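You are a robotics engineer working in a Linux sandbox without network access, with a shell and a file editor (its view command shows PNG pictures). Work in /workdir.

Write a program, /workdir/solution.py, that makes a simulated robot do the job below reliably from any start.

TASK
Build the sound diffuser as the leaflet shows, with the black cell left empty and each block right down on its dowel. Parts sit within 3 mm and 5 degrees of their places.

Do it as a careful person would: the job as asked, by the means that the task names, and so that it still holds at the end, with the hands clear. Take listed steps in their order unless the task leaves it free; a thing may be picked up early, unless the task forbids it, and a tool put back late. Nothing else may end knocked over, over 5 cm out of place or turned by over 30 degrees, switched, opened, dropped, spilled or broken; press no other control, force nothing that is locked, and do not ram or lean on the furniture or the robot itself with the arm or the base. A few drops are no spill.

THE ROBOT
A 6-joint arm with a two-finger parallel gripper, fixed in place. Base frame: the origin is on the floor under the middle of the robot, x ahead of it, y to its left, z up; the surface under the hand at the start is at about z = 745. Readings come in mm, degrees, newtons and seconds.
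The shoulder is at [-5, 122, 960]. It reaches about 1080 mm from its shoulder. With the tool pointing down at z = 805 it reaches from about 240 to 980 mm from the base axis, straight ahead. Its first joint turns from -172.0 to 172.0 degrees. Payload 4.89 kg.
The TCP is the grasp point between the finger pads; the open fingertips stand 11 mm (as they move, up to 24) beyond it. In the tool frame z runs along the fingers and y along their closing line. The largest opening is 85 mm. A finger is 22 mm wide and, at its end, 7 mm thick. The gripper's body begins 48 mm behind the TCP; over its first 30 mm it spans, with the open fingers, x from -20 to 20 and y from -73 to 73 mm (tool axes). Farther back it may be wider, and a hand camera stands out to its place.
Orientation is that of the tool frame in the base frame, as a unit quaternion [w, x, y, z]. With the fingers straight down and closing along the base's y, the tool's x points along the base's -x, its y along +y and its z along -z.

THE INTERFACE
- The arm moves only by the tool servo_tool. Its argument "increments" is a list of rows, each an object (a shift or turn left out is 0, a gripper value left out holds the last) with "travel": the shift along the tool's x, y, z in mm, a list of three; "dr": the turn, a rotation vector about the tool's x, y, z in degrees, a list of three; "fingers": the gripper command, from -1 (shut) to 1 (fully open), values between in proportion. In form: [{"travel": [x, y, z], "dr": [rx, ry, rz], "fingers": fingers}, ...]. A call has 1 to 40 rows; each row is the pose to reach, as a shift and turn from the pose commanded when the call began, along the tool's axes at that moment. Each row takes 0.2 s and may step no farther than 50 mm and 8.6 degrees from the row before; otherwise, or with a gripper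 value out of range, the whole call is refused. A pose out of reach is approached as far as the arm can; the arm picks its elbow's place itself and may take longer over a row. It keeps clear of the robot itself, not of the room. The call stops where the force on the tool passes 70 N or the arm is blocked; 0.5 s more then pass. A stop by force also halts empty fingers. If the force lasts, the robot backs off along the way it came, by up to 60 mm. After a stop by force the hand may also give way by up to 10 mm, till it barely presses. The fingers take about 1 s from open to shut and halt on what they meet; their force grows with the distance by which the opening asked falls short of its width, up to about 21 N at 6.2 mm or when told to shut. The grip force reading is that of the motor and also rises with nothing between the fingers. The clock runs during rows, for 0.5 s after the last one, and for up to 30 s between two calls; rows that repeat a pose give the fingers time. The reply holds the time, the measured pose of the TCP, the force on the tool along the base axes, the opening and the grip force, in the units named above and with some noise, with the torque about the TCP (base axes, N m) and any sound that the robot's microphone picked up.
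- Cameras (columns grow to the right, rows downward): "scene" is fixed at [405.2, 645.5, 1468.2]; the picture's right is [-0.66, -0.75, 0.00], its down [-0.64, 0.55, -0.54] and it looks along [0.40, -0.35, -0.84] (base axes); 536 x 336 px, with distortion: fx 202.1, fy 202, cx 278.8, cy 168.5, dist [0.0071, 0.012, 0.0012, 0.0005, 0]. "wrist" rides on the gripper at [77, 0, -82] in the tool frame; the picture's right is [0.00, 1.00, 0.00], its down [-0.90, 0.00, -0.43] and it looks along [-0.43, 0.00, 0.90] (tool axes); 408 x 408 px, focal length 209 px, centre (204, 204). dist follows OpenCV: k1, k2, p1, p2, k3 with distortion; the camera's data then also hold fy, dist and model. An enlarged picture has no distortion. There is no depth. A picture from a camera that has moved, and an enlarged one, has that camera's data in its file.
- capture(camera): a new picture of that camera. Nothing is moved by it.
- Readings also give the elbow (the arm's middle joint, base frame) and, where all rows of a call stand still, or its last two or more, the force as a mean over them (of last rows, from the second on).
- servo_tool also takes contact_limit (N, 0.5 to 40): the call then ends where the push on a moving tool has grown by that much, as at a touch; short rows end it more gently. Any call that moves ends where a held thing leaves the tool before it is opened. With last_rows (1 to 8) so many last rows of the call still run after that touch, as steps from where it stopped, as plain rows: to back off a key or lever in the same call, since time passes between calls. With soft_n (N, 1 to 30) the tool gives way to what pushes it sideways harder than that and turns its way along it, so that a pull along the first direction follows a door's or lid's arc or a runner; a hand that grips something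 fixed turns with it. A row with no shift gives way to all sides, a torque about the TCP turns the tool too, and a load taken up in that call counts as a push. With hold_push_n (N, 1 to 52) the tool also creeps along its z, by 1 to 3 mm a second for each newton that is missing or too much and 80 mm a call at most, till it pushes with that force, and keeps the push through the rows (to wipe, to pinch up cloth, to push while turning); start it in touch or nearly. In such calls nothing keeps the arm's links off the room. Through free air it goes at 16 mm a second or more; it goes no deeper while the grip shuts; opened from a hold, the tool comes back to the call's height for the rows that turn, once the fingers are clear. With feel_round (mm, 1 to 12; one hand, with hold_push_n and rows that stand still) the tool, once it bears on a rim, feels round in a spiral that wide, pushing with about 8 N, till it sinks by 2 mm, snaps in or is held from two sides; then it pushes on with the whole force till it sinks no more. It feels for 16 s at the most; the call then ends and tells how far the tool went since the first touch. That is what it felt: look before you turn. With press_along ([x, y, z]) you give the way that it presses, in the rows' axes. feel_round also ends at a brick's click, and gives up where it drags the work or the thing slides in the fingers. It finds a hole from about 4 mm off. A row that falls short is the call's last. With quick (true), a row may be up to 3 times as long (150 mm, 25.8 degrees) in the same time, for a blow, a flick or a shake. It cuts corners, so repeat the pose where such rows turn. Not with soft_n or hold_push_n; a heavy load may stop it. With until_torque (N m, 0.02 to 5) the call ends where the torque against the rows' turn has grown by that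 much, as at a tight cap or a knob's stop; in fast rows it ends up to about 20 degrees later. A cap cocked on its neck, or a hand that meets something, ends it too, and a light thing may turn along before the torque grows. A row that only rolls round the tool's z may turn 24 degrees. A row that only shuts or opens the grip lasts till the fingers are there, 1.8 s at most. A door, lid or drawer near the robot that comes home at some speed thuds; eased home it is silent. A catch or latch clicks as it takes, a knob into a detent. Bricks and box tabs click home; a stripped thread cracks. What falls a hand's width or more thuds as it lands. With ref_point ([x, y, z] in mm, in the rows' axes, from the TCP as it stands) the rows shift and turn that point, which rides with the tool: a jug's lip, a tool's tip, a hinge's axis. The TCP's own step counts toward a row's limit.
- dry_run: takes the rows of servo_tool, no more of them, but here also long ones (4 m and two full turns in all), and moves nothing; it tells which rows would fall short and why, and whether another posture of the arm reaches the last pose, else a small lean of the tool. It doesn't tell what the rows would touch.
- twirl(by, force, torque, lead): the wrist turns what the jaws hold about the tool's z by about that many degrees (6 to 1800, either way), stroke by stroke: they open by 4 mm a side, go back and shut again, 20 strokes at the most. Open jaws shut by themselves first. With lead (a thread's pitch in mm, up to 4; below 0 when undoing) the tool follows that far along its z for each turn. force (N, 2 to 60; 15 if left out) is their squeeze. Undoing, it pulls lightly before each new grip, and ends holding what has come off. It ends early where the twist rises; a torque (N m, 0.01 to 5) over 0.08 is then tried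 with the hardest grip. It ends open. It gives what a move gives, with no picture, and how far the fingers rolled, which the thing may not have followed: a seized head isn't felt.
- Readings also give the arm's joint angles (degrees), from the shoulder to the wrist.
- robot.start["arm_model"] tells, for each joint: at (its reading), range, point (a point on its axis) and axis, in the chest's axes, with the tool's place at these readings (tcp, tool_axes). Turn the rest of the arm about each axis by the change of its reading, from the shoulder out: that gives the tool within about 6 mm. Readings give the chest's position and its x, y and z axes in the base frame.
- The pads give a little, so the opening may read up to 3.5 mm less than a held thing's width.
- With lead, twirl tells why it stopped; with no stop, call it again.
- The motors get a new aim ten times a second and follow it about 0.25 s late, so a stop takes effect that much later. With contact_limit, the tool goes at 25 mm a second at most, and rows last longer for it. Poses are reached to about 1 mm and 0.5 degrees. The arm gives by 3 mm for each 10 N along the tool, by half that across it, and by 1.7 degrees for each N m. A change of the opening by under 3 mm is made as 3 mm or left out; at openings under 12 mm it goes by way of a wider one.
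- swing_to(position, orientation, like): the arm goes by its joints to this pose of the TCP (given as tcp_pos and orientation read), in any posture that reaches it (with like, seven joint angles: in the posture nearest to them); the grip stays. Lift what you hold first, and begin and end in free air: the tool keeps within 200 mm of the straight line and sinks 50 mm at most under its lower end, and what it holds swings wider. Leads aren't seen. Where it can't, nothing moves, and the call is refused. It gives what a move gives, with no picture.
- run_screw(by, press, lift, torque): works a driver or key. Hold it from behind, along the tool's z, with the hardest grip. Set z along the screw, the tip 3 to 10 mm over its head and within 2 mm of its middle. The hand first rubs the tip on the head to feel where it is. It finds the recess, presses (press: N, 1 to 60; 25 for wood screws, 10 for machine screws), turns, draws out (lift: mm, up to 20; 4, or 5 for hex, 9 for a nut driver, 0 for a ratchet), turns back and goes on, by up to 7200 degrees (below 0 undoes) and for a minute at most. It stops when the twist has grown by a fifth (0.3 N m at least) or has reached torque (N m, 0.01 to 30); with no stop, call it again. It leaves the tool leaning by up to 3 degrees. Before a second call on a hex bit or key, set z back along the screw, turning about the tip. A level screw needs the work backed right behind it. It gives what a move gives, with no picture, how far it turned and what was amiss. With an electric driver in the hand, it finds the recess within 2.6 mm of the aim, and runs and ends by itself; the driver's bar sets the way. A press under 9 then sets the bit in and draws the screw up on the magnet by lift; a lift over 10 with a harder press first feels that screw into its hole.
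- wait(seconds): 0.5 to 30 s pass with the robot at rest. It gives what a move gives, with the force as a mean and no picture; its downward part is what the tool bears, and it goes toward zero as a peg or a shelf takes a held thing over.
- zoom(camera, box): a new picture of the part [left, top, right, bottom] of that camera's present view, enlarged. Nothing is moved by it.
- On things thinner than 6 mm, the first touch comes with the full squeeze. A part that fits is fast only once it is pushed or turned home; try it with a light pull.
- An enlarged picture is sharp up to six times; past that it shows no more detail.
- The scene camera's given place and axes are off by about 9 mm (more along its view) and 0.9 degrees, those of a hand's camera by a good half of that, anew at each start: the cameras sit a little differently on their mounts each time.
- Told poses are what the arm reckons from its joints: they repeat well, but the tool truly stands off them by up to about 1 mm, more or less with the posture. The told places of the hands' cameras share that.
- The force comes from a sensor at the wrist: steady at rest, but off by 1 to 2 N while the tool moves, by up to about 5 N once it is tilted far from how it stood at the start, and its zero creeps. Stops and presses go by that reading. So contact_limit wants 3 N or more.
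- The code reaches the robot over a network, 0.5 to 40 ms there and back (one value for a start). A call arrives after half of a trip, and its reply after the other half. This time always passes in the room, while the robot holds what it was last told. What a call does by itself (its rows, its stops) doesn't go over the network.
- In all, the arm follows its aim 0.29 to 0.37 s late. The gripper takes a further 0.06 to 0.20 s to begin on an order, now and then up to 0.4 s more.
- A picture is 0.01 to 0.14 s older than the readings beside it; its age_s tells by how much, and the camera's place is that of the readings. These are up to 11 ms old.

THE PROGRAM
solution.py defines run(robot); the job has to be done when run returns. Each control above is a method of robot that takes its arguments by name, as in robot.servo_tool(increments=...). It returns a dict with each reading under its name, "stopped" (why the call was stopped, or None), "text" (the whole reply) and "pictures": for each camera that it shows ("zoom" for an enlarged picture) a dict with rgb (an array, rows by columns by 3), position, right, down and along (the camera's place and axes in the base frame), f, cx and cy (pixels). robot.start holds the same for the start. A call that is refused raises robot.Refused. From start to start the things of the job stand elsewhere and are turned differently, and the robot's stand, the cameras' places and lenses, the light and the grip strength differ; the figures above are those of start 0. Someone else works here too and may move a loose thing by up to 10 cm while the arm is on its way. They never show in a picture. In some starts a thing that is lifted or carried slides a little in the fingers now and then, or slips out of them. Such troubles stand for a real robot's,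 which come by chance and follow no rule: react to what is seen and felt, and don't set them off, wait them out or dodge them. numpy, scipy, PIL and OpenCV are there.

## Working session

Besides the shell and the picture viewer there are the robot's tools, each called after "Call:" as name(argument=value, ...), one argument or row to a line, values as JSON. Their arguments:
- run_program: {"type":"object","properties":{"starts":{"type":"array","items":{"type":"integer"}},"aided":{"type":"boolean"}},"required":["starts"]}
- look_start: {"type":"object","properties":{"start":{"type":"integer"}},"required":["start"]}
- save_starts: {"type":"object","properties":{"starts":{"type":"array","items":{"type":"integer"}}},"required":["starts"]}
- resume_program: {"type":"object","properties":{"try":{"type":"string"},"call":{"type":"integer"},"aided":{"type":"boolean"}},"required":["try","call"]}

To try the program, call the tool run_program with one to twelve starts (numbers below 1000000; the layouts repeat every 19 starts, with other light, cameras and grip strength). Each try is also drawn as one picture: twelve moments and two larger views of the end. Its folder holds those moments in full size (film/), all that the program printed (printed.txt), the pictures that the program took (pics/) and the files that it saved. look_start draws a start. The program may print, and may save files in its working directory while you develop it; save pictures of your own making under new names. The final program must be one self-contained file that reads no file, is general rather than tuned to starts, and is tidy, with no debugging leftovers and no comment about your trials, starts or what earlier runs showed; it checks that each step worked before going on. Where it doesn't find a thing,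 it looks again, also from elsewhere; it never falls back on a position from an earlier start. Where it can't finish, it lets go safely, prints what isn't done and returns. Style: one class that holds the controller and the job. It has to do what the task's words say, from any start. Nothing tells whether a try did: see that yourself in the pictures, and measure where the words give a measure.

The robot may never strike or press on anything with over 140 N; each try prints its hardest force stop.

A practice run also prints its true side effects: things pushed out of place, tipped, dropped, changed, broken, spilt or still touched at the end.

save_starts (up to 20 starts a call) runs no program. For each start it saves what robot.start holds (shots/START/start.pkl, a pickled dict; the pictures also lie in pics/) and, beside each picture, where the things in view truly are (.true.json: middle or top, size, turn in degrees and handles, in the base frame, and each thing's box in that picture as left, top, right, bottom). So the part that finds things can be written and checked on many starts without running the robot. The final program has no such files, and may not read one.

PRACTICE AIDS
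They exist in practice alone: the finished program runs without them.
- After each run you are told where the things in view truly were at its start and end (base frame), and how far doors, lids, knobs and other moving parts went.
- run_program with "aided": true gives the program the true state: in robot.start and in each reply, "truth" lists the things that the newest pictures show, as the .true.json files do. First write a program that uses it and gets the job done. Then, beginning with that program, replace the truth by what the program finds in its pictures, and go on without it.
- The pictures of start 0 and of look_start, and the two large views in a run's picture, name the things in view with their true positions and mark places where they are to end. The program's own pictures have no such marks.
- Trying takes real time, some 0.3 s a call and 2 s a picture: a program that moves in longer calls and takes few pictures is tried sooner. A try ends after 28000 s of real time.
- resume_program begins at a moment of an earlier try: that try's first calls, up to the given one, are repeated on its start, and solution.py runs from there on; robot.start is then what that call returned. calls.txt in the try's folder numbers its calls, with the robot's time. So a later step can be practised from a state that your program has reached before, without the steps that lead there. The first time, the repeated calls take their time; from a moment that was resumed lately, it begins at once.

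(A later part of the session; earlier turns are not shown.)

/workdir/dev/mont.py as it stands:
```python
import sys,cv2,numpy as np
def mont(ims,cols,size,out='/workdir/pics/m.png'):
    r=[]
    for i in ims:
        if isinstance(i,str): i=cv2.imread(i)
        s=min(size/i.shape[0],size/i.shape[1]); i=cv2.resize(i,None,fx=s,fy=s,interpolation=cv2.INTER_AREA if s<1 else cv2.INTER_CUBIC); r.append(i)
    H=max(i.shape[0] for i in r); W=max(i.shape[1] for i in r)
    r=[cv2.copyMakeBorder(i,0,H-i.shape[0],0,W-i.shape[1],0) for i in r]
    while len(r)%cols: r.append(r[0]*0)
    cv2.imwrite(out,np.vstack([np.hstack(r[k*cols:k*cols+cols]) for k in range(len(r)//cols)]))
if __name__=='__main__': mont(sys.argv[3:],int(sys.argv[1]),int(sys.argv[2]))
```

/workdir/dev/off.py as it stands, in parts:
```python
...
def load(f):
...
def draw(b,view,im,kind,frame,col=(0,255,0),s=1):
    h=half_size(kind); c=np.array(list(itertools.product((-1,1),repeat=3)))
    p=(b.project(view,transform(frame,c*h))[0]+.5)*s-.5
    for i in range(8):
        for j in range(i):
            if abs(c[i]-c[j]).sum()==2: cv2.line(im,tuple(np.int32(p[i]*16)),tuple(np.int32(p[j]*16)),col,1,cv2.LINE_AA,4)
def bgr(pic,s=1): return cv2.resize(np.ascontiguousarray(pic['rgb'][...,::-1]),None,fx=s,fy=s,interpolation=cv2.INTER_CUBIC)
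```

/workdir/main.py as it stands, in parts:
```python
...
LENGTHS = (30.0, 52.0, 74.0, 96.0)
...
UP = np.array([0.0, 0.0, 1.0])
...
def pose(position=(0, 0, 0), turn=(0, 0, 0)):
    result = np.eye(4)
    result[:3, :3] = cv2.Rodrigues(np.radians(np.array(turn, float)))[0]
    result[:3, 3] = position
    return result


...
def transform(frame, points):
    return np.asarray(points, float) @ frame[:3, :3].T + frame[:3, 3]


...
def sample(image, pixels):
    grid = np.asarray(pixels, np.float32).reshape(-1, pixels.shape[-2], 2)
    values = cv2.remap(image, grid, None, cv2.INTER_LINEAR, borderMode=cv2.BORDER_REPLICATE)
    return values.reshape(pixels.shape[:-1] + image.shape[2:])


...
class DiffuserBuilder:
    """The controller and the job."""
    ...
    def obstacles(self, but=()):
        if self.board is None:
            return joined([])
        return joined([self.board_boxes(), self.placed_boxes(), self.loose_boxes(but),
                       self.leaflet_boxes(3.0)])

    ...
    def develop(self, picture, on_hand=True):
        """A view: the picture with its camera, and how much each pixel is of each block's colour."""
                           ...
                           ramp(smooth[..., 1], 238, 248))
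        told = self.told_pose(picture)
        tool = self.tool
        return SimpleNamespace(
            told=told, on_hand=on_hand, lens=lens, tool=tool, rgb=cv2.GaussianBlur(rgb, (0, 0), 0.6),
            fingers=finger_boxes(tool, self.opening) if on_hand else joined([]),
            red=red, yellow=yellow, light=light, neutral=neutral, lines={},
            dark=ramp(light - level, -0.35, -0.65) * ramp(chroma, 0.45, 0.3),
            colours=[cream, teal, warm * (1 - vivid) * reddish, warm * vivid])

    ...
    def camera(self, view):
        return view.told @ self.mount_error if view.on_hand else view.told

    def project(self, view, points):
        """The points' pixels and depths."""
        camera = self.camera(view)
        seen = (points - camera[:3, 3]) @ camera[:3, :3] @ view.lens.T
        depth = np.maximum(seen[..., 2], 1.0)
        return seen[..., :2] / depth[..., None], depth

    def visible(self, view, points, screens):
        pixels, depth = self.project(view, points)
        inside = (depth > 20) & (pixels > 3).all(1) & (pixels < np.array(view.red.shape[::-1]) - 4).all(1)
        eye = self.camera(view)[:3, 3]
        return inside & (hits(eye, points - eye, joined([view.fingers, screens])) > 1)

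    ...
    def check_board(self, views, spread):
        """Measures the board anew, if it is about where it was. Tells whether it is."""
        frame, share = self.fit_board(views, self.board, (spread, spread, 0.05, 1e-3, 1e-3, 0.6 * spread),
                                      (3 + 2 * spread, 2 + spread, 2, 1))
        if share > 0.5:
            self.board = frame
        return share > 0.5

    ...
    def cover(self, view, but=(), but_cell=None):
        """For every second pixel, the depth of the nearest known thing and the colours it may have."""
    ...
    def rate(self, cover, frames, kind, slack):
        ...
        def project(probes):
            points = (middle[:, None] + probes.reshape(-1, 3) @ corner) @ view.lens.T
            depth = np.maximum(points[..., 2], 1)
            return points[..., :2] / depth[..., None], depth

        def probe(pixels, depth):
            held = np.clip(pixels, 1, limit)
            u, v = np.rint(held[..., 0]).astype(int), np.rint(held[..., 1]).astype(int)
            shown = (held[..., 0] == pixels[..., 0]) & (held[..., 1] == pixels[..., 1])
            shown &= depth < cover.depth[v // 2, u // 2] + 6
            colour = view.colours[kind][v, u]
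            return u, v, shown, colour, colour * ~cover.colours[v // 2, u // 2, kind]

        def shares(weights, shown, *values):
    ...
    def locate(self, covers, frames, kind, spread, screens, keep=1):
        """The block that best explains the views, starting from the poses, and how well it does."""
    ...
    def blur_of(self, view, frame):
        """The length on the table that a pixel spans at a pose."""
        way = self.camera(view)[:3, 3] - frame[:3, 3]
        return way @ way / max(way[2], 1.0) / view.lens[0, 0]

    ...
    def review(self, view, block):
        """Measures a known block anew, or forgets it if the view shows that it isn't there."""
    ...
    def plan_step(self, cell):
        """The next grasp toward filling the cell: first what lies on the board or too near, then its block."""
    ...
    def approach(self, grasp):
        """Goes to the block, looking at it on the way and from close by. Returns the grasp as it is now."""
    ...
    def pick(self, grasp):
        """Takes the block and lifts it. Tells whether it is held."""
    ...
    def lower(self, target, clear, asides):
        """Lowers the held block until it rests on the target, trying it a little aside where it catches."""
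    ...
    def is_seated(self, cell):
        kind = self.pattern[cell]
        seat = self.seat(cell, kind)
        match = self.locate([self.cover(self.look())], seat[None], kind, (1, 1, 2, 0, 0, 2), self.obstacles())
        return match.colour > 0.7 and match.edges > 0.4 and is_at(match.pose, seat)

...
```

```bash
cd /workdir && cat > dev/ev.sh <<'E'
#!/bin/bash
# events of note in a run's log
grep -E "FORCED|left the tool|FLIP|find_fallen|look_round|park|plan_move|regain|travel|GONE|lower.*False|is_seated.*False|check_board.*False|approach.*None|pick.*False|plan_step.*None|give_up|Error|card_left|survey|tilt [1-9][0-9]+$" $1/log.txt | sed -E 's/ +/ /g; s/cpu 0\.[0-9]//' | cut -c1-${2:-210}
E
chmod +x dev/ev.sh; for s in 14 5; do echo == $s; dev/ev.sh runs/011_start$s; done
```

```text
== 14
[ 43 88.1] survey () -> 11 views leaflet (885.6,143.0,745.8 yaw -91.3 tilt 0.0) spots 83 missing [1]
[ 43 88.1] measure_card -> None card_left -339.5 
[ 45 91.8] see_blocks (view) -> None n=13 (was 14) fresh 3 GONE k3(678.5,55.8,793.8 yaw -178.3 tilt 0.0) 
[ 47 94.4] see_blocks (view) -> None n=13 (was 13) fresh 1 GONE k0(612.0,157.7,760.8 yaw 73.6 tilt 0.0) 
[ 47 94.4] approach -> None cpu 1.0
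[ 56 110.5] find_fallen (4 views,1,[611.23 157.07 765.76]) -> False last [seen 0.76 col 0.97 edg 0.75 spill 0.00] 
[ 56 110.5] find_fallen (4 views,3,[611.23 157.07 765.76]) -> True FOUND (608.1,-90.5,788.0 yaw -72.8 tilt 81.3) true long d=[61.91 64.5 -5.97] dyaw=-11.2 tilt=0 [seen 0.47 col 0.98 edg 0.61 spill 0.25] cpu 2.6
[ 56 110.5] look_round ([611.23 157.07 760.76],240) -> None missing [1] placed 0 cpu 5.3
[ 64 128.9] find_fallen (4 views,1,[611.23 157.07 765.76]) -> False last [seen 0.99 col 0.99 edg 0.86 spill 0.01] 
[ 64 128.9] look_round ([611.23 157.07 760.76],320) -> None missing [1] placed 0 cpu 2.6
[ 72 144.3] see_blocks (view) -> None n=13 (was 14) fresh 3 GONE k3(777.5,91.0,793.8 yaw 22.2 tilt 0.0) 
[ 72 144.3] find_fallen (4 views,1,[666.31 128.7 765.76]) -> False last [seen 0.97 col 0.98 edg 0.87 spill 0.00] 
[ 72 144.3] look_round ([666.31 128.7 745.79],320) -> None missing [1] placed 0 cpu 2.8
[ 74 149.8] travel ((34.2,-195.9,1035.8 yaw 178.6 tilt 135.0),60.00) -> False 
[ 80 161.2] find_fallen (4 views,1,[456.36 133.61 765.76]) -> False last [seen 0.60 col 0.61 edg 0.45 spill 0.37] 
[ 80 161.2] look_round ([456.36 133.61 745.79],320) -> None missing [1] placed 0 cpu 2.7
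[ 88 178.1] find_fallen (4 views,1,[670.75 318.65 765.76]) -> False last [seen 0.73 col 1.00 edg 0.82 spill 0.00] 
[ 88 178.1] look_round ([670.75 318.65 745.79],320) -> None missing [1] placed 0 cpu 2.7
[ 96 195.8] see_blocks (view) -> None n=13 (was 15) fresh 2 GONE k3(608.1,-90.5,788.0 yaw -72.8 tilt 81.3) GONE k3(677.3,56.0,793.8 yaw 1.8 tilt 0.0) 
[ 96 195.8] find_fallen (4 views,1,[661.87 -61.25 765.76]) -> False last [seen 0.73 col 1.00 edg 0.89 spill 0.00] 
[ 96 195.8] look_round ([661.87 -61.25 745.79],320) -> None missing [1] placed 0 cpu 2.8
[104 214.0] find_fallen (4 views,1,[460.8 323.56 765.76]) -> False last [seen 0.70 col 0.91 edg 0.21 spill 0.38] 
[104 214.0] look_round ([460.8 323.56 745.79],320) -> None missing [1] placed 0 cpu 2.4
[106 220.1] travel ((-33.7,-194.5,1035.8 yaw 151.8 tilt 135.0),60.00) -> False 
[112 231.4] find_fallen (4 views,1,[451.92 -56.34 765.76]) -> False last [seen 0.47 col 1.00 edg 0.33 spill 0.47] 
[112 231.4] look_round ([451.92 -56.34 745.79],320) -> None missing [1] placed 0 cpu 2.7
[120 251.9] look_round ([675.18 508.6 745.79],320) -> None missing [] placed 0 cpu 2.8
[122 258.8] see_blocks (view) -> None n=14 (was 15) fresh 0 GONE k3(678.5,56.1,793.8 yaw 1.4 tilt 0.0) 
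[222 446.9] plan_move -> grasp[k1 for stand at (923.6,521.8,771.8 yaw 75.5 tilt 0.0) tool (901.1,527.6,795.3 yaw 165.5 tilt 140.0) lean 40 hold 15 open 53.0 cost 93] 
[230 464.3] stop: stopped in row 9: the held thing left the tool; the commanded pose is now the measured one [901.1, 528.5, 911.4] F [1.4, 1.0, -2.5] gap 20.5 ['heard: thud']
[230 464.3] pick -> False 
[232 468.7] TRUTH new medium diffuser block [778. 546. 765.] yaw -113.0 tilt 90
[238 481.6] find_fallen (4 views,1,[901.1 528.5 765.76]) -> True FOUND (778.7,547.8,766.2 yaw -103.6 tilt 90.1) true medium d=[-0.72 -1.78 -1.17] dyaw=-9.4 tilt=90 [seen 1.00 col 0.99 edg 0.86 spill 0.00] cpu 2
[238 481.6] find_fallen (4 views,3,[901.1 528.5 765.76]) -> False last [seen 1.00 col 0.99 edg 0.86 spill 0.00] 
[238 481.6] look_round ([901.1 528.5 911.4],240) -> None missing [3] placed 7 cpu 4.4
[246 501.1] find_fallen (4 views,3,[901.1 528.5 765.76]) -> False last [seen 0.84 col 0.92 edg 0.92 spill 0.00] 
[246 501.1] look_round ([901.1 528.5 911.4],320) -> None missing [3] placed 7 cpu 2.3
[254 518.6] find_fallen (4 views,3,[674.71 508.96 765.76]) -> False last [seen 0.78 col 0.97 edg 0.88 spill 0.00] 
[254 518.6] look_round ([674.71 508.96 745.83],320) -> None missing [3] placed 7 cpu 2.4
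[262 536.4] find_fallen (4 views,3,[679.15 698.9 765.76]) -> False last [seen 0.87 col 0.92 edg 0.89 spill 0.00] 
[262 536.4] look_round ([679.15 698.9 745.83],320) -> None missing [3] placed 7 cpu 1.9
[270 553.1] find_fallen (4 views,3,[670.28 319.01 765.76]) -> True FOUND (676.6,66.5,800.8 yaw -179.7 tilt 9.1) true longest d=[ 0.4 -10.51 -7.83] dyaw=1.7 tilt=0 [seen 0.52 col 1.00 edg 0.62 spill 0.00] cpu 2.
[270 553.1] look_round ([670.28 319.01 745.83],320) -> None missing [] placed 7 cpu 4.3
[270 553.1] plan_move -> grasp[k1 for lie at (778.7,547.8,766.2 yaw -103.6 tilt 90.1) tool (765.7,553.0,780.7 yaw -22.6 tilt 179.2) lean -90 hold 28 open 60.0 cost -11] 
[279 579.1] TRUTH new medium diffuser block [488. 653. 792.] yaw 147.0 tilt 90
[282 584.9] park (lie) -> None cpu 2.3
[282 584.9] plan_move -> grasp[k1 for stand at (488.5,652.4,765.8 yaw 56.7 tilt 90.0) tool (479.0,637.9,775.3 yaw -123.3 tilt 140.0) lean -50 hold 30 open 60.0 cost 81] 
[284 587.0] TRUTH new medium diffuser block [489. 652. 765.] yaw 147.0 tilt 90
[294 611.2] park (stand) -> None 
[321 659.9] FORCED DROP of kind 2 at (719.5,382.3,926.5 yaw 152.0 tilt 179.9)
[324 665.8] TRUTH new long diffuser block [734. 512. 765.] yaw 170.0 tilt 90
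[330 678.1] find_hole (4 views,{kind=2,pose=(735.1,512.5,766.4 yaw 170.0 tilt 90.5),doubt=0.50}) -> None FLIP (735.1,512.5,766.4 yaw 170.0 tilt 90.5) 
[330 678.1] find_fallen (4 views,2,[705. 363.3 765.76]) -> True FOUND (735.1,512.5,766.4 yaw 170.0 tilt 90.5) true long d=[-1.1 -0.54 -1.42] dyaw=0.0 tilt=90 [seen 0.93 col 0.80 edg 0.89 spill 0.00] cpu 2.1
[330 678.1] look_round ([705. 363.3 926.4],240) -> None missing [] placed 8 cpu 4.0
[351 725.5] FORCED DROP of kind 2 at (660.6,237.6,945.9 yaw -164.6 tilt 179.9)
[354 734.8] TRUTH new long diffuser block [731. 85. 765.] yaw -155.0 tilt 90
[360 745.9] find_hole (4 views,{kind=2,pose=(731.7,85.0,764.9 yaw -129.3 tilt 89.9),doubt=0.50}) -> None FLIP (731.7,85.0,764.9 yaw -129.3 tilt 89.9) 
[360 745.9] find_fallen (4 views,2,[660.4 246.5 765.76]) -> True FOUND (731.7,85.0,764.9 yaw -129.3 tilt 89.9) true long d=[-0.67 -0.04 0.09] dyaw=-25.7 tilt=90 [seen 0.90 col 0.99 edg 0.90 spill 0.00] cpu 1.9
[360 745.9] look_round ([660.4 246.5 946.8],240) -> None missing [] placed 9 cpu 3.8
[374 779.2] plan_move -> grasp[k2 for stand at (735.1,512.5,766.4 yaw 170.0 tilt 90.5) tool (730.1,484.6,775.8 yaw 80.3 tilt 139.5) lean 50 hold 30 open 60.0 cost 89] 
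[383 802.5] TRUTH new long diffuser block [672. 523. 809.] yaw -140.0 tilt 179
[386 808.0] park (stand) -> None 
[388 811.5] TRUTH new long diffuser block [672. 522. 782.] yaw -139.0 tilt 180
[388 811.5] find_hole (1 views,{kind=2,pose=(673.0,523.6,782.8 yaw -49.6 tilt 180.0),doubt=1.77}) -> None FLIP (673.0,523.6,782.8 yaw -49.6 tilt 180.0) 
[388 811.5] approach -> None 
[388 811.5] plan_move -> grasp[k2 for lie at (731.7,85.0,764.9 yaw -129.3 tilt 89.9) tool (715.9,120.4,775.7 yaw -65.8 tilt 149.9) lean -120 hold 18 open 60.0 cost 71] 
[393 822.5] see_blocks (view) -> None n=4 (was 5) fresh 2 GONE k3(676.6,66.5,800.8 yaw -179.7 tilt 9.1) 
[399 836.4] FORCED DROP of kind 2 at (697.5,116.0,894.3 yaw -80.8 tilt 169.7)
[400 838.2] park (lie) -> None 
[403 841.4] TRUTH new long diffuser block [727. 81. 765.] yaw -90.0 tilt 90
[409 852.5] see_blocks (view) -> None n=3 (was 4) fresh 0 GONE k3(677.3,56.2,793.8 yaw 91.4 tilt 0.0) 
[409 852.5] find_fallen (4 views,2,[688. 115.4 765.76]) -> True FOUND (729.3,81.2,764.2 yaw 0.4 tilt 90.2) true long d=[-2.29 -0.15 0.76] dyaw=-0.4 tilt=90 [seen 0.97 col 1.00 edg 0.87 spill 0.02] cpu 1.7
[409 852.5] look_round ([688. 115.4 893.8],240) -> None missing [] placed 10 cpu 3.5
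[409 852.5] plan_move -> grasp[k2 for stand at (729.3,81.2,764.2 yaw 0.4 tilt 90.2) tool (728.1,114.2,780.7 yaw -92.6 tilt 139.7) lean 50 hold 22 open 47.0 cost 115] 
[415 868.4] see_blocks (view) -> None n=4 (was 5) fresh 2 GONE k3(675.7,54.0,793.8 yaw 9.0 tilt 0.0) 
[419 876.9] stop: stopped in row 9: the held thing left the tool; the commanded pose is now the measured one [727.6, 122.0, 893.2] F [1.4, -1.7, 1.9] gap 5.9 
[419 876.9] pick -> False 
[422 880.5] TRUTH new long diffuser block [738. 122. 765.] yaw -119.0 tilt 90
[428 892.8] find_fallen (4 views,2,[727.6 122. 765.76]) -> True FOUND (738.5,122.4,765.8 yaw -26.5 tilt 90.0) true long d=[-0.46 -0.39 -0.77] dyaw=-2.5 tilt=90 [seen 1.00 col 0.99 edg 0.86 spill 0.00] cpu 1.7
[428 892.8] look_round ([727.6 122. 893.2],240) -> None missing [] placed 10 cpu 3.5
[428 892.8] plan_move -> grasp[k2 for stand at (738.5,122.4,765.8 yaw -26.5 tilt 90.0) tool (754.7,152.6,775.4 yaw 60.7 tilt 140.0) lean -50 hold 25 open 60.0 cost 93] 
[432 902.6] find_hole (1 views,{kind=2,pose=(738.1,122.4,765.6 yaw -41.6 tilt 89.9),doubt=4.65}) -> None FLIP (738.1,122.4,765.6 yaw -41.6 tilt 89.9) 
[432 902.6] approach -> None 
[432 902.6] plan_move -> grasp[k2 for lie at (738.1,122.4,765.6 yaw -41.6 tilt 89.9) tool (757.1,157.1,777.3 yaw 60.9 tilt 159.9) lean 110 hold 15 open 47.0 cost 60] 
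[442 925.0] TRUTH new long diffuser block [772. -29. 792.] yaw 134.0 tilt 90
[445 930.6] park (lie) -> None 
[445 930.6] plan_move -> grasp[k2 for stand at (772.4,-28.4,765.8 yaw 114.3 tilt 90.0) tool (766.2,-28.1,783.0 yaw 177.7 tilt 150.0) lean -60 hold 26 open 60.0 cost 94] 
[448 938.5] TRUTH new long diffuser block [773. -29. 765.] yaw 178.0 tilt 90
[458 962.3] park (stand) -> None 
[472 990.0] plan_move -> grasp[k2 for lie at (673.0,523.6,782.8 yaw -49.6 tilt 180.0) tool (667.8,529.7,812.4 yaw 130.4 tilt 140.0) lean -140 hold 30 open 60.0 cost 81] 
[482 1013.6] TRUTH new long diffuser block [672. 523. 792.] yaw 21.0 tilt 90
[485 1019.1] park (lie) -> None 
[485 1019.1] plan_move -> grasp[k2 for stand at (672.4,523.4,765.8 yaw 110.5 tilt 90.0) tool (674.6,517.5,783.1 yaw -69.5 tilt 150.0) lean -60 hold 26 open 60.0 cost 91] 
[487 1023.4] TRUTH new long diffuser block [663. 525. 765.] yaw 32.0 tilt 90
[487 1023.4] see_blocks (view) -> None n=3 (was 4) fresh 0 GONE k2(672.4,523.4,765.8 yaw 110.5 tilt 90.0) 
[487 1023.4] approach -> None 
[495 1038.7] find_fallen (4 views,2,[672.43 523.4 765.76]) -> True FOUND (663.6,525.5,766.3 yaw 172.5 tilt 90.3) true long d=[-0.6 -0.52 -1.34] dyaw=39.5 tilt=90 [seen 1.00 col 0.96 edg 0.87 spill 0.00] cpu 1.9
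[495 1038.7] look_round ([672.43 523.4 765.82],240) -> None missing [] placed 11 cpu 3.6
[500 1053.9] find_hole (1 views,{kind=2,pose=(663.0,525.3,765.9 yaw -134.2 tilt 90.1),doubt=2.13}) -> None FLIP (663.0,525.3,765.9 yaw -134.2 tilt 90.1) 
[500 1053.9] approach -> None 
[500 1053.9] plan_move -> grasp[k2 for stand at (663.0,525.3,765.9 yaw -134.2 tilt 90.1) tool (666.1,519.9,783.1 yaw -57.7 tilt 149.9) lean -60 hold 26 open 60.0 cost 93] 
[504 1062.5] see_blocks (view) -> None n=3 (was 4) fresh 0 GONE k2(663.4,525.8,765.9 yaw -129.0 tilt 90.2) 
[504 1062.5] approach -> None 
[513 1079.5] see_blocks (view) -> None n=3 (was 4) fresh 0 GONE k2(659.4,537.3,782.8 yaw 32.6 tilt 0.0) 
[513 1079.5] find_fallen (4 views,2,[662.96 525.33 765.76]) -> True FOUND (663.9,525.5,766.0 yaw -1.0 tilt 90.4) true long d=[-0.86 -0.47 -1.01] dyaw=33.0 tilt=90 [seen 1.00 col 0.96 edg 0.87 spill 0.00] cpu 1.
[513 1079.5] look_round ([662.96 525.33 765.91],240) -> None missing [] placed 11 cpu 3.8
[518 1095.0] find_hole (1 views,{kind=2,pose=(663.2,525.4,765.7 yaw 38.9 tilt 90.1),doubt=1.58}) -> None FLIP (663.2,525.4,765.7 yaw 38.9 tilt 90.1) 
[518 1095.0] approach -> None 
[518 1095.0] plan_move -> grasp[k2 for stand at (663.2,525.4,765.7 yaw 38.9 tilt 90.1) tool (677.0,503.1,776.5 yaw 122.4 tilt 149.9) lean 60 hold 31 open 60.0 cost 94] 
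[518 1095.0] travel ((668.9,516.0,915.8 yaw 123.8 tilt 180.0),60.00) -> False 
[518 1095.0] travel ((693.7,475.1,832.7 yaw 122.4 tilt 149.9)) -> False 
[518 1095.0] approach -> None cpu 1.1
[527 1114.6] find_fallen (4 views,2,[663.21 525.4 765.76]) -> True FOUND (663.9,525.6,765.8 yaw -148.7 tilt 90.3) true long d=[-0.89 -0.63 -0.76] dyaw=0.7 tilt=90 [seen 1.00 col 0.95 edg 0.86 spill 0.00] cpu 1.
[527 1114.6] look_round ([663.21 525.4 765.71],240) -> None missing [] placed 11 cpu 3.4
[532 1129.6] find_hole (1 views,{kind=2,pose=(663.4,525.2,765.6 yaw -148.0 tilt 90.1),doubt=1.56}) -> None FLIP (663.4,525.2,765.6 yaw -148.0 tilt 90.1) 
[532 1129.6] approach -> None 
[532 1129.6] plan_move -> grasp[k2 for stand at (663.4,525.2,765.6 yaw -148.0 tilt 90.1) tool (667.4,518.2,790.2 yaw 122.4 tilt 139.9) lean 50 hold 16 open 60.0 cost 94] 
[532 1129.6] travel ((669.3,516.0,915.8 yaw 125.7 tilt 180.0),60.00) -> False 
[532 1129.6] travel ((687.6,485.2,836.1 yaw 122.4 tilt 139.9)) -> False 
[532 1129.6] approach -> None cpu 1.2
[541 1149.4] see_blocks (view) -> None n=3 (was 4) fresh 0 GONE k2(659.3,537.5,782.8 yaw 31.9 tilt 0.0) 
[541 1149.4] find_fallen (4 views,2,[663.35 525.18 765.76]) -> True FOUND (663.7,525.5,766.1 yaw -166.7 tilt 89.7) true long d=[-0.75 -0.49 -1.05] dyaw=18.7 tilt=90 [seen 1.00 col 0.94 edg 0.85 spill 0.00] cpu 
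[541 1149.4] look_round ([663.35 525.18 765.58],240) -> None missing [] placed 11 cpu 3.6
[541 1149.4] plan_move -> grasp[k2 for stand at (663.7,525.5,766.1 yaw -166.7 tilt 89.7) tool (680.5,497.2,790.8 yaw 122.0 tilt 140.3) lean 50 hold 15 open 60.0 cost 97] cpu 1.0
[553 1180.7] park (stand) -> None 
[620 1314.4] look_round ([668.86 318.97 745.78],280) -> None missing [] placed 15 cpu 1.9
== 5
[ 29 49.7] survey () -> 3 views leaflet (572.9,55.5,744.8 yaw 86.2 tilt 0.0) spots 64 missing []
[ 29 49.7] measure_card -> None card_left -338.5 
[190 371.8] FORCED DROP of kind 2 at (811.7,-79.6,920.2 yaw 103.6 tilt 159.9)
[193 379.2] TRUTH new long diffuser block [802. -37. 787.] yaw 104.0 tilt 78
[193 379.2] travel ((601.5,23.7,954.8 yaw 154.0 tilt 135.0),60.00) -> False 
[199 390.5] find_fallen (4 views,2,[811.8 -79.4 764.78]) -> True FOUND (801.1,-36.7,787.7 yaw 10.2 tilt 101.1) true long d=[ 0.88 -0.34 -0.67] dyaw=3.8 tilt=78 [seen 0.99 col 0.99 edg 0.92 spill 0.00] cpu 1.9
[199 390.5] look_round ([811.8 -79.4 903.9],240) -> None missing [] placed 11 cpu 3.7
[199 390.5] plan_move -> grasp[k2 for lie at (801.1,-36.7,787.7 yaw 10.2 tilt 101.1) tool (795.8,-7.4,806.1 yaw -79.8 tilt 178.9) lean -100 hold 22 open 60.0 cost 8] 
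[206 407.2] FORCED DROP of kind 2 at (921.9,116.7,893.0 yaw -104.3 tilt 170.1)
[207 410.7] park (lie) -> None 
[210 414.5] TRUTH new long diffuser block [1082. 77. 765.] yaw 28.0 tilt 90
[212 418.7] travel ((692.9,166.9,954.8 yaw 167.7 tilt 135.0),60.00) -> False 
[216 425.8] find_hole (4 views,{kind=2,pose=(1081.2,77.3,764.4 yaw 89.9 tilt 89.9),doubt=0.50}) -> None FLIP (1081.2,77.3,764.4 yaw 89.9 tilt 89.9) 
[216 425.8] find_fallen (4 views,2,[921.7 116.6 764.78]) -> True FOUND (1081.2,77.3,764.4 yaw 89.9 tilt 89.9) true long d=[ 0.75 -0.31 0.61] dyaw=28.1 tilt=90 [seen 1.00 col 0.99 edg 0.95 spill 0.02] cpu 2.1
[216 425.8] look_round ([921.7 116.6 884.1],240) -> None missing [] placed 11 cpu 3.8
[216 425.8] plan_move -> None 
[216 425.8] plan_step ((3,2)) -> None 
[218 432.8] travel ((602.3,20.8,954.8 yaw 153.7 tilt 135.0),60.00) -> False 
[224 444.1] look_round ([812.1 -83.53 774.89],240) -> None missing [] placed 11 cpu 2.0
[224 444.1] plan_move -> None 
[224 444.1] plan_step ((3,2)) -> None 
[228 451.8] travel ((602.6,20.9,954.8 yaw 153.7 tilt 135.0),60.00) -> False 
[232 458.9] look_round ([812.41 -83.37 774.88],240) -> None missing [] placed 11 cpu 2.0
[232 458.9] plan_move -> None 
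[232 458.9] plan_step ((3,2)) -> None 
[232 458.9] give_up () -> None 
```

```bash
cd /workdir/dev && cat > rv.py <<'E'
"""rv.py run call x y : how review sees the known block nearest x,y in the picture of that call"""
from off import *
from mont import mont
ims=[]
for spec in sys.argv[1:]:
    run,call,x,y=spec.split(',')
    b,pic,truth,d=load(glob.glob(f'/workdir/runs/{run}/st_{int(call):03d}_*')[0])
    v=b.develop(pic); k=min(b.loose,key=lambda k:np.linalg.norm(k.pose[:2,3]-(float(x),float(y))))
    keep=[]; b.locate=lambda *a,**kw:(keep.append(M.DiffuserBuilder.locate(b,*a,**kw)),keep[-1])[1]
    im=bgr(pic,2); draw(b,v,im,k.kind,k.pose,(255,0,0),2); p=k.pose.copy(); dbt=k.doubt; b.review(v,k)
    if keep: m=keep[-1]; draw(b,v,im,k.kind,m.pose,(0,255,0),2); print(spec,k.kind,'doubt',dbt,'blur',b.blur_of(v,p),{n:round(x,2) for n,x in vars(m).items() if n!='pose'})
    col=np.uint8(np.clip(sum(c[...,None]*np.array(q) for c,q in zip(v.colours,((180,255,255),(200,200,0),(40,40,160),(0,150,255)))),0,255))
    u=np.clip(b.project(v,p[None,:3,3])[0][0].astype(int),90,318)
    ims+=[im[2*u[1]-180:2*u[1]+180,2*u[0]-180:2*u[0]+180],col[u[1]-90:u[1]+90,u[0]-90:u[0]+90]]
mont(ims,4,360)
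E
python3 rv.py 011_start14,45,678,56 011_start14,47,612,157 011_start14,122,678,56 011_start14,415,678,56 011_start14,487,672,523 011_start14,504,663,525; for s in 17 10; do echo == $s; ./ev.sh ../runs/011_start$s 180 | grep -v "look_round\|plan_move"; done
```

```text
011_start14,45,678,56 3 doubt 3.768850077747747 blur 1.193647389618733 {'score': 1.09, 'seen': 1.0, 'colour': 0.65, 'edges': 0.87, 'spill': 0.0, 'good': 0}
011_start14,47,612,157 0 doubt 2.255966858729717 blur 0.8731427520534187 {'score': -2.16, 'seen': 1.0, 'colour': 0.07, 'edges': 0.13, 'spill': 0.04, 'good': 0}
011_start14,122,678,56 3 doubt 1.4962239083201527 blur 1.3954261758892108 {'score': 1.14, 'seen': 1.0, 'colour': 0.67, 'edges': 0.88, 'spill': 0.02, 'good': 0}
011_start14,415,678,56 3 doubt 1.3419744443480872 blur 1.0189069881100299 {'score': 1.13, 'seen': 1.0, 'colour': 0.67, 'edges': 0.94, 'spill': 0.16, 'good': 0}
011_start14,487,672,523 2 doubt inf blur 1.1819885487048671 {'score': -0.13, 'seen': 1.0, 'colour': 0.82, 'edges': 0.12, 'spill': 0.24, 'good': 0}
011_start14,504,663,525 2 doubt 1.995014390535484 blur 1.3732823492874078 {'score': 1.0, 'seen': 1.0, 'colour': 0.62, 'edges': 0.89, 'spill': 0.04, 'good': 0}
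== 17
[ 37 62.0] survey () -> 3 views leaflet (861.5,66.5,744.4 yaw -88.5 tilt 0.0) spots 46 missing []
[ 37 62.0] measure_card -> None card_left -338.5 
[ 39 67.0] see_blocks (view) -> None n=14 (was 15) fresh 3 GONE k2(506.6,527.4,781.4 yaw -0.2 tilt 0.0) 
[ 44 77.9] FORCED DROP of kind 0 at (771.3,242.2,850.9 yaw 167.7 tilt 180.0)
[ 48 88.1] TRUTH new short diffuser block [749. 227. 781.] yaw 56.0 tilt 22
[ 54 100.7] find_hole (4 views,{kind=0,pose=(748.0,227.4,779.9 yaw 145.8 tilt 21.1),doubt=0.50}) -> None FLIP (748.0,227.4,779.9 yaw 145.8 tilt 21.1) 
[ 54 100.7] find_fallen (4 views,0,[771.6 241.7 764.45]) -> True FOUND (748.0,227.4,779.9 yaw 145.8 tilt 21.1) true short d=[ 1.04 -0.43 1.13] dyaw=0.2 tilt=22 [seen 1.00 col 0.92 
[ 54 100.7] find_fallen (4 views,2,[771.6 241.7 764.45]) -> False last [seen 1.00 col 0.92 edg 0.80 spill 0.00] 
[ 62 121.1] find_fallen (4 views,2,[771.6 241.7 764.45]) -> False last [seen 0.69 col 1.00 edg 0.90 spill 0.00] 
[ 65 130.0] travel ((339.0,256.8,1034.4 yaw -177.2 tilt 135.0),60.00) -> False 
[ 71 141.3] find_fallen (4 views,2,[716.03 275.69 764.45]) -> False last [seen 0.80 col 1.00 edg 0.98 spill 0.00] 
[ 79 158.3] find_fallen (4 views,2,[721.14 85.76 764.45]) -> False last [seen 0.97 col 1.00 edg 0.88 spill 0.00] 
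[ 94 196.3] FORCED DROP of kind 0 at (513.8,280.0,870.4 yaw -148.3 tilt 170.1)
[ 95 200.1] park (stand) -> None 
[171 344.1] FORCED DROP of kind 1 at (725.2,370.9,903.4 yaw -158.6 tilt 179.9)
[174 350.7] TRUTH new medium diffuser block [717. 434. 765.] yaw -24.0 tilt 90
[180 363.3] see_blocks (view) -> None n=10 (was 10) fresh 2 NEW k2(814.5,432.6,781.4 yaw 27.8 tilt 0.0) GONE k2(783.9,434.8,781.4 yaw 94.8 tilt 0.0) 
[180 363.3] find_fallen (4 views,1,[730. 349.6 764.45]) -> True FOUND (717.3,434.8,764.8 yaw 65.4 tilt 89.9) true medium d=[-0.29 -0.75 0.22] dyaw=0.6 tilt=90 [seen 1.00 col 0.98 e
[182 371.1] see_blocks (view) -> None n=10 (was 11) fresh 1 GONE k2(814.4,432.4,781.4 yaw 28.3 tilt 0.0) 
[212 431.9] see_blocks (view) -> None n=8 (was 9) fresh 1 GONE k2(577.0,453.0,781.4 yaw 90.0 tilt 0.0) 
[236 491.0] park (stand) -> None 
[302 619.4] see_blocks (view) -> None n=3 (was 4) fresh 0 GONE k2(692.3,-103.4,781.4 yaw 94.1 tilt 0.0) 
[302 619.4] approach -> None 
[313 639.1] see_blocks (view) -> None n=3 (was 4) fresh 0 GONE k2(692.8,-103.8,781.4 yaw 4.7 tilt 0.0) 
[313 639.1] approach -> None 
== 10
[ 27 45.1] survey () -> 3 views leaflet (830.1,153.1,746.1 yaw -92.2 tilt 0.0) spots 60 missing []
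[ 27 45.1] measure_card -> None card_left -339.5 
[ 54 88.5] FORCED DROP of kind 0 at (629.3,312.8,892.8 yaw -177.0 tilt 179.9)
[ 58 96.1] TRUTH new short diffuser block [628. 249. 783.] yaw 8.0 tilt 152
[ 64 108.2] find_fallen (4 views,0,[638.1 311.9 766.12]) -> True FOUND (628.6,249.3,784.1 yaw -81.9 tilt 153.5) true short d=[-0.62 -0.31 -1.11] dyaw=-0.1 tilt=152 [seen 1.00 col 0
[ 73 139.4] TRUTH new short diffuser block [476. 288. 792.] yaw -55.0 tilt 89
[ 76 144.9] park (lie) -> None cpu 6.5
[ 78 149.6] TRUTH new short diffuser block [476. 288. 765.] yaw -55.0 tilt 90
[119 228.6] park (stand) -> None 
[126 242.4] FORCED DROP of kind 0 at (552.8,307.6,897.6 yaw 114.6 tilt 180.0)
[173 327.9] FORCED DROP of kind 1 at (700.1,277.9,903.8 yaw -176.9 tilt 180.0)
[176 335.0] TRUTH new medium diffuser block [599. 451. 765.] yaw 142.0 tilt 90
[182 347.1] find_hole (4 views,{kind=1,pose=(599.0,451.9,766.1 yaw -77.0 tilt 90.4),doubt=0.50}) -> None FLIP (599.0,451.9,766.1 yaw -77.0 tilt 90.4) 
[182 347.1] find_fallen (4 views,1,[697. 269.8 766.12]) -> True FOUND (599.0,451.9,766.1 yaw -77.0 tilt 90.4) true medium d=[ 0.02 -0.91 -1.05] dyaw=39.0 tilt=90 [seen 0.87 col 0.9
[219 429.5] TRUTH new medium diffuser block [475. 449. 799.] yaw 137.0 tilt 179
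[222 435.1] park (stand) -> None 
[224 438.8] find_hole (1 views,{kind=1,pose=(475.2,449.9,772.1 yaw 46.8 tilt 180.0),doubt=3.41}) -> None FLIP (475.2,449.9,772.1 yaw 46.8 tilt 180.0) 
[224 438.8] approach -> None 
[234 463.8] TRUTH new medium diffuser block [475. 449. 792.] yaw -5.0 tilt 90
[237 469.4] park (lie) -> None cpu 3.0
[240 477.1] TRUTH new medium diffuser block [475. 450. 765.] yaw -63.0 tilt 90
[245 489.5] stop: stopped in row 8: the held thing left the tool; the commanded pose is now the measured one [488.6, 421.0, 878.2] F [0.0, 0.8, -2.2] gap 14.4 
[245 489.5] pick -> False 
[248 493.5] TRUTH new medium diffuser block [374. 434. 765.] yaw 77.0 tilt 90
[254 504.4] find_fallen (4 views,1,[488.6 421. 766.12]) -> True FOUND (373.7,434.4,764.5 yaw -14.6 tilt 90.5) true medium d=[ 0.27 -0.44 0.53] dyaw=1.6 tilt=90 [seen 1.00 col 1.00 
[266 534.4] park (stand) -> None 
[280 563.8] is_seated ((3,0)) -> False true medium d=[-0.22 -0.63 -1.19] dyaw=0.5 tilt=0 [seen 0.67 col 1.00 edg 0.94 spill 0.00] off [-2.46 0.12 3.01 -0. -0. 0.5 ] 
[289 581.1] find_fallen (4 views,1,[738.22 229.63 766.12]) -> True FOUND (740.2,230.0,786.2 yaw -88.9 tilt 3.4) true medium d=[-2.2 -1.01 -0.17] dyaw=-0.1 tilt=0 [seen 0.95 col 1.0
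[345 693.2] stop: stopped in row 12: the held thing left the tool; the commanded pose is now the measured one [626.4, 158.9, 927.4] F [0.9, 0.4, 0.3] gap 0.0 ['heard: thud']
[345 693.2] travel ((738.3,310.8,900.0 yaw -89.6 tilt 180.0)) -> False 
```

View /workdir/pics/m.png

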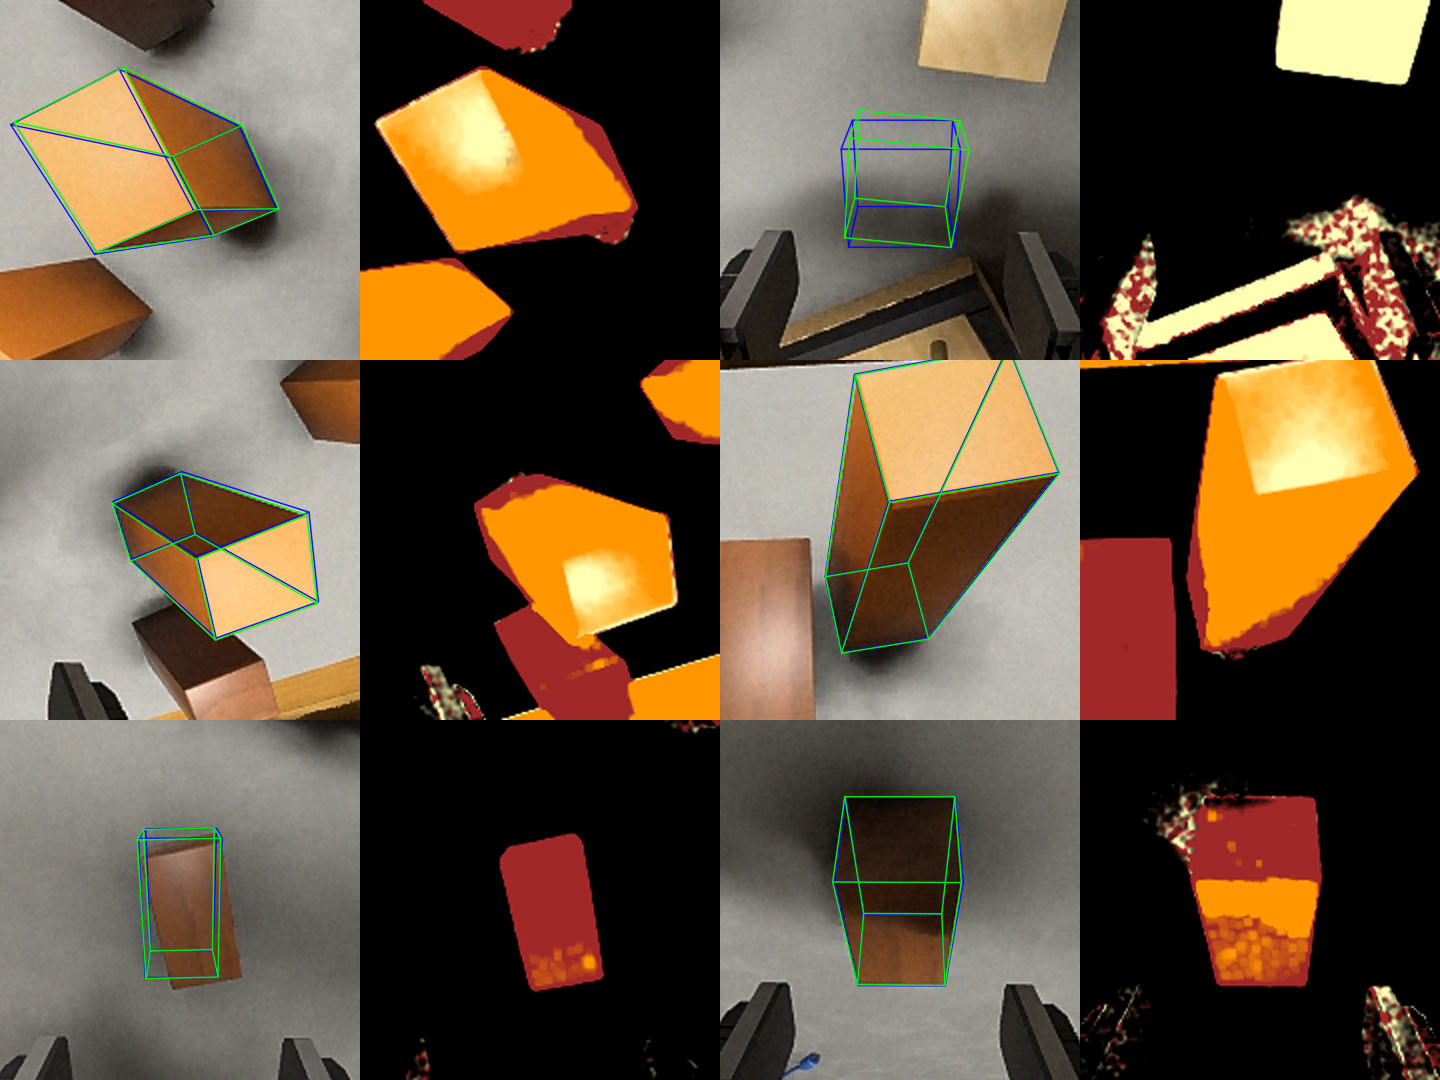

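```bash
cd /workdir && python3 - <<'E'
s=open('main.py').read()
def rep(a,b,n=1):
    global s
    assert s.count(a)==n,(a,s.count(a))
    s=s.replace(a,b)
rep('''            colours=[cream, teal, warm * (1 - vivid) * reddish, warm * vivid])''','''            colours=[cream, teal, warm * (1 - vivid) * reddish, warm * vivid], akin=[warm, teal, warm, warm])''')
rep('''            return u, v, shown, colour, colour * ~cover.colours[v // 2, u // 2, kind]
''','''            fresh = colour * ~cover.colours[v // 2, u // 2, kind]
            return u, v, shown, np.maximum(colour, 0.55 * view.akin[kind][v, u]), fresh
''')
open('main.py','w').write(s)
E
cd dev; cat > hole.py <<'E'
from off import *
from mont import mont
import re
def groups(pat):
    """each look_round: its state, its views, and the state after it"""
    for run in sorted(glob.glob('/workdir/runs/'+pat)):
        fs=sorted(glob.glob(run+'/st_*'),key=lambda f:int(f.split('st_')[-1].split('_')[0]))
        num=[int(f.split('st_')[-1].split('_')[0]) for f in fs]
        last=0
        for l in open(run+'/log.txt'):
            n=re.match(r'\[ *(\d+)',l)
            if n and ' look_round ' in l:
                n=int(n.group(1)); g=[f for f,k in zip(fs,num) if last<k<=n and 'look_round' in f][-4:]; last=n
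                yield g,next((f for f,k in zip(fs,num) if k>n),None)
def face(b,v,k,end):
    g=np.linspace(-22,22,66); x,y=np.meshgrid(g,g)
    P=transform(k.pose,np.stack([x,y,x*0+end*LENGTHS[k.kind]/2],2)); way=b.camera(v)[:3,3]-P[33,33]
    sh=end*way@k.pose[:3,2]*v.lens[0,0]/(way@way)
    if sh<.15 or not b.visible(v,P[18:50:8,18:50:8].reshape(-1,3),b.obstacles([k])).all(): return None
    im=sample(v.rgb,b.project(v,P)[0])[...,::-1]; im=np.uint8(np.clip(im*150/im.max(2).mean(),0,255))
    im=cv2.resize(im,(110,110)); 
    circle=np.c_[np.cos(np.arange(12)*np.pi/6),np.sin(np.arange(12)*np.pi/6),np.zeros(12)]
    L=sample(v.light,b.project(v,transform(k.pose,np.r_[2*circle,10*circle]+UP*end*LENGTHS[k.kind]/2))[0])
    cv2.putText(im,f'{end} s{sh:.2f}',(1,10),0,.38,(255,255,255)); cv2.putText(im,f'{np.percentile(L[12:],25)-np.median(L[:12]):.2f}',(1,105),0,.4,(255,255,255)); return im
if __name__=='__main__':
  ims=[]
  for g,after in groups(sys.argv[1]):
    if not after or not g: continue
    a=load(after)[0]; before=load(g[0])[0]
    for k in a.loose:
        if k.doubt!=0.5 or any(np.allclose(k.pose,o.pose) for o in before.loose): continue
        row=[]
        for f in g:
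            b,pic,_,_=load(f); v=b.develop(pic)
            row+=[im for end in(-1,1) if (im:=face(a,v,k,end)) is not None]
        row=(row+[np.zeros((110,110,3),np.uint8)]*4)[:4]; cv2.putText(row[3],g[-1][19:26]+g[-1].split('st_')[-1][:3],(1,60),0,.4,(0,255,255)); ims.append(np.hstack(row))
  mont(ims,3,440)
E
python3 hole.py '011*'
```

```text
(no output)
```

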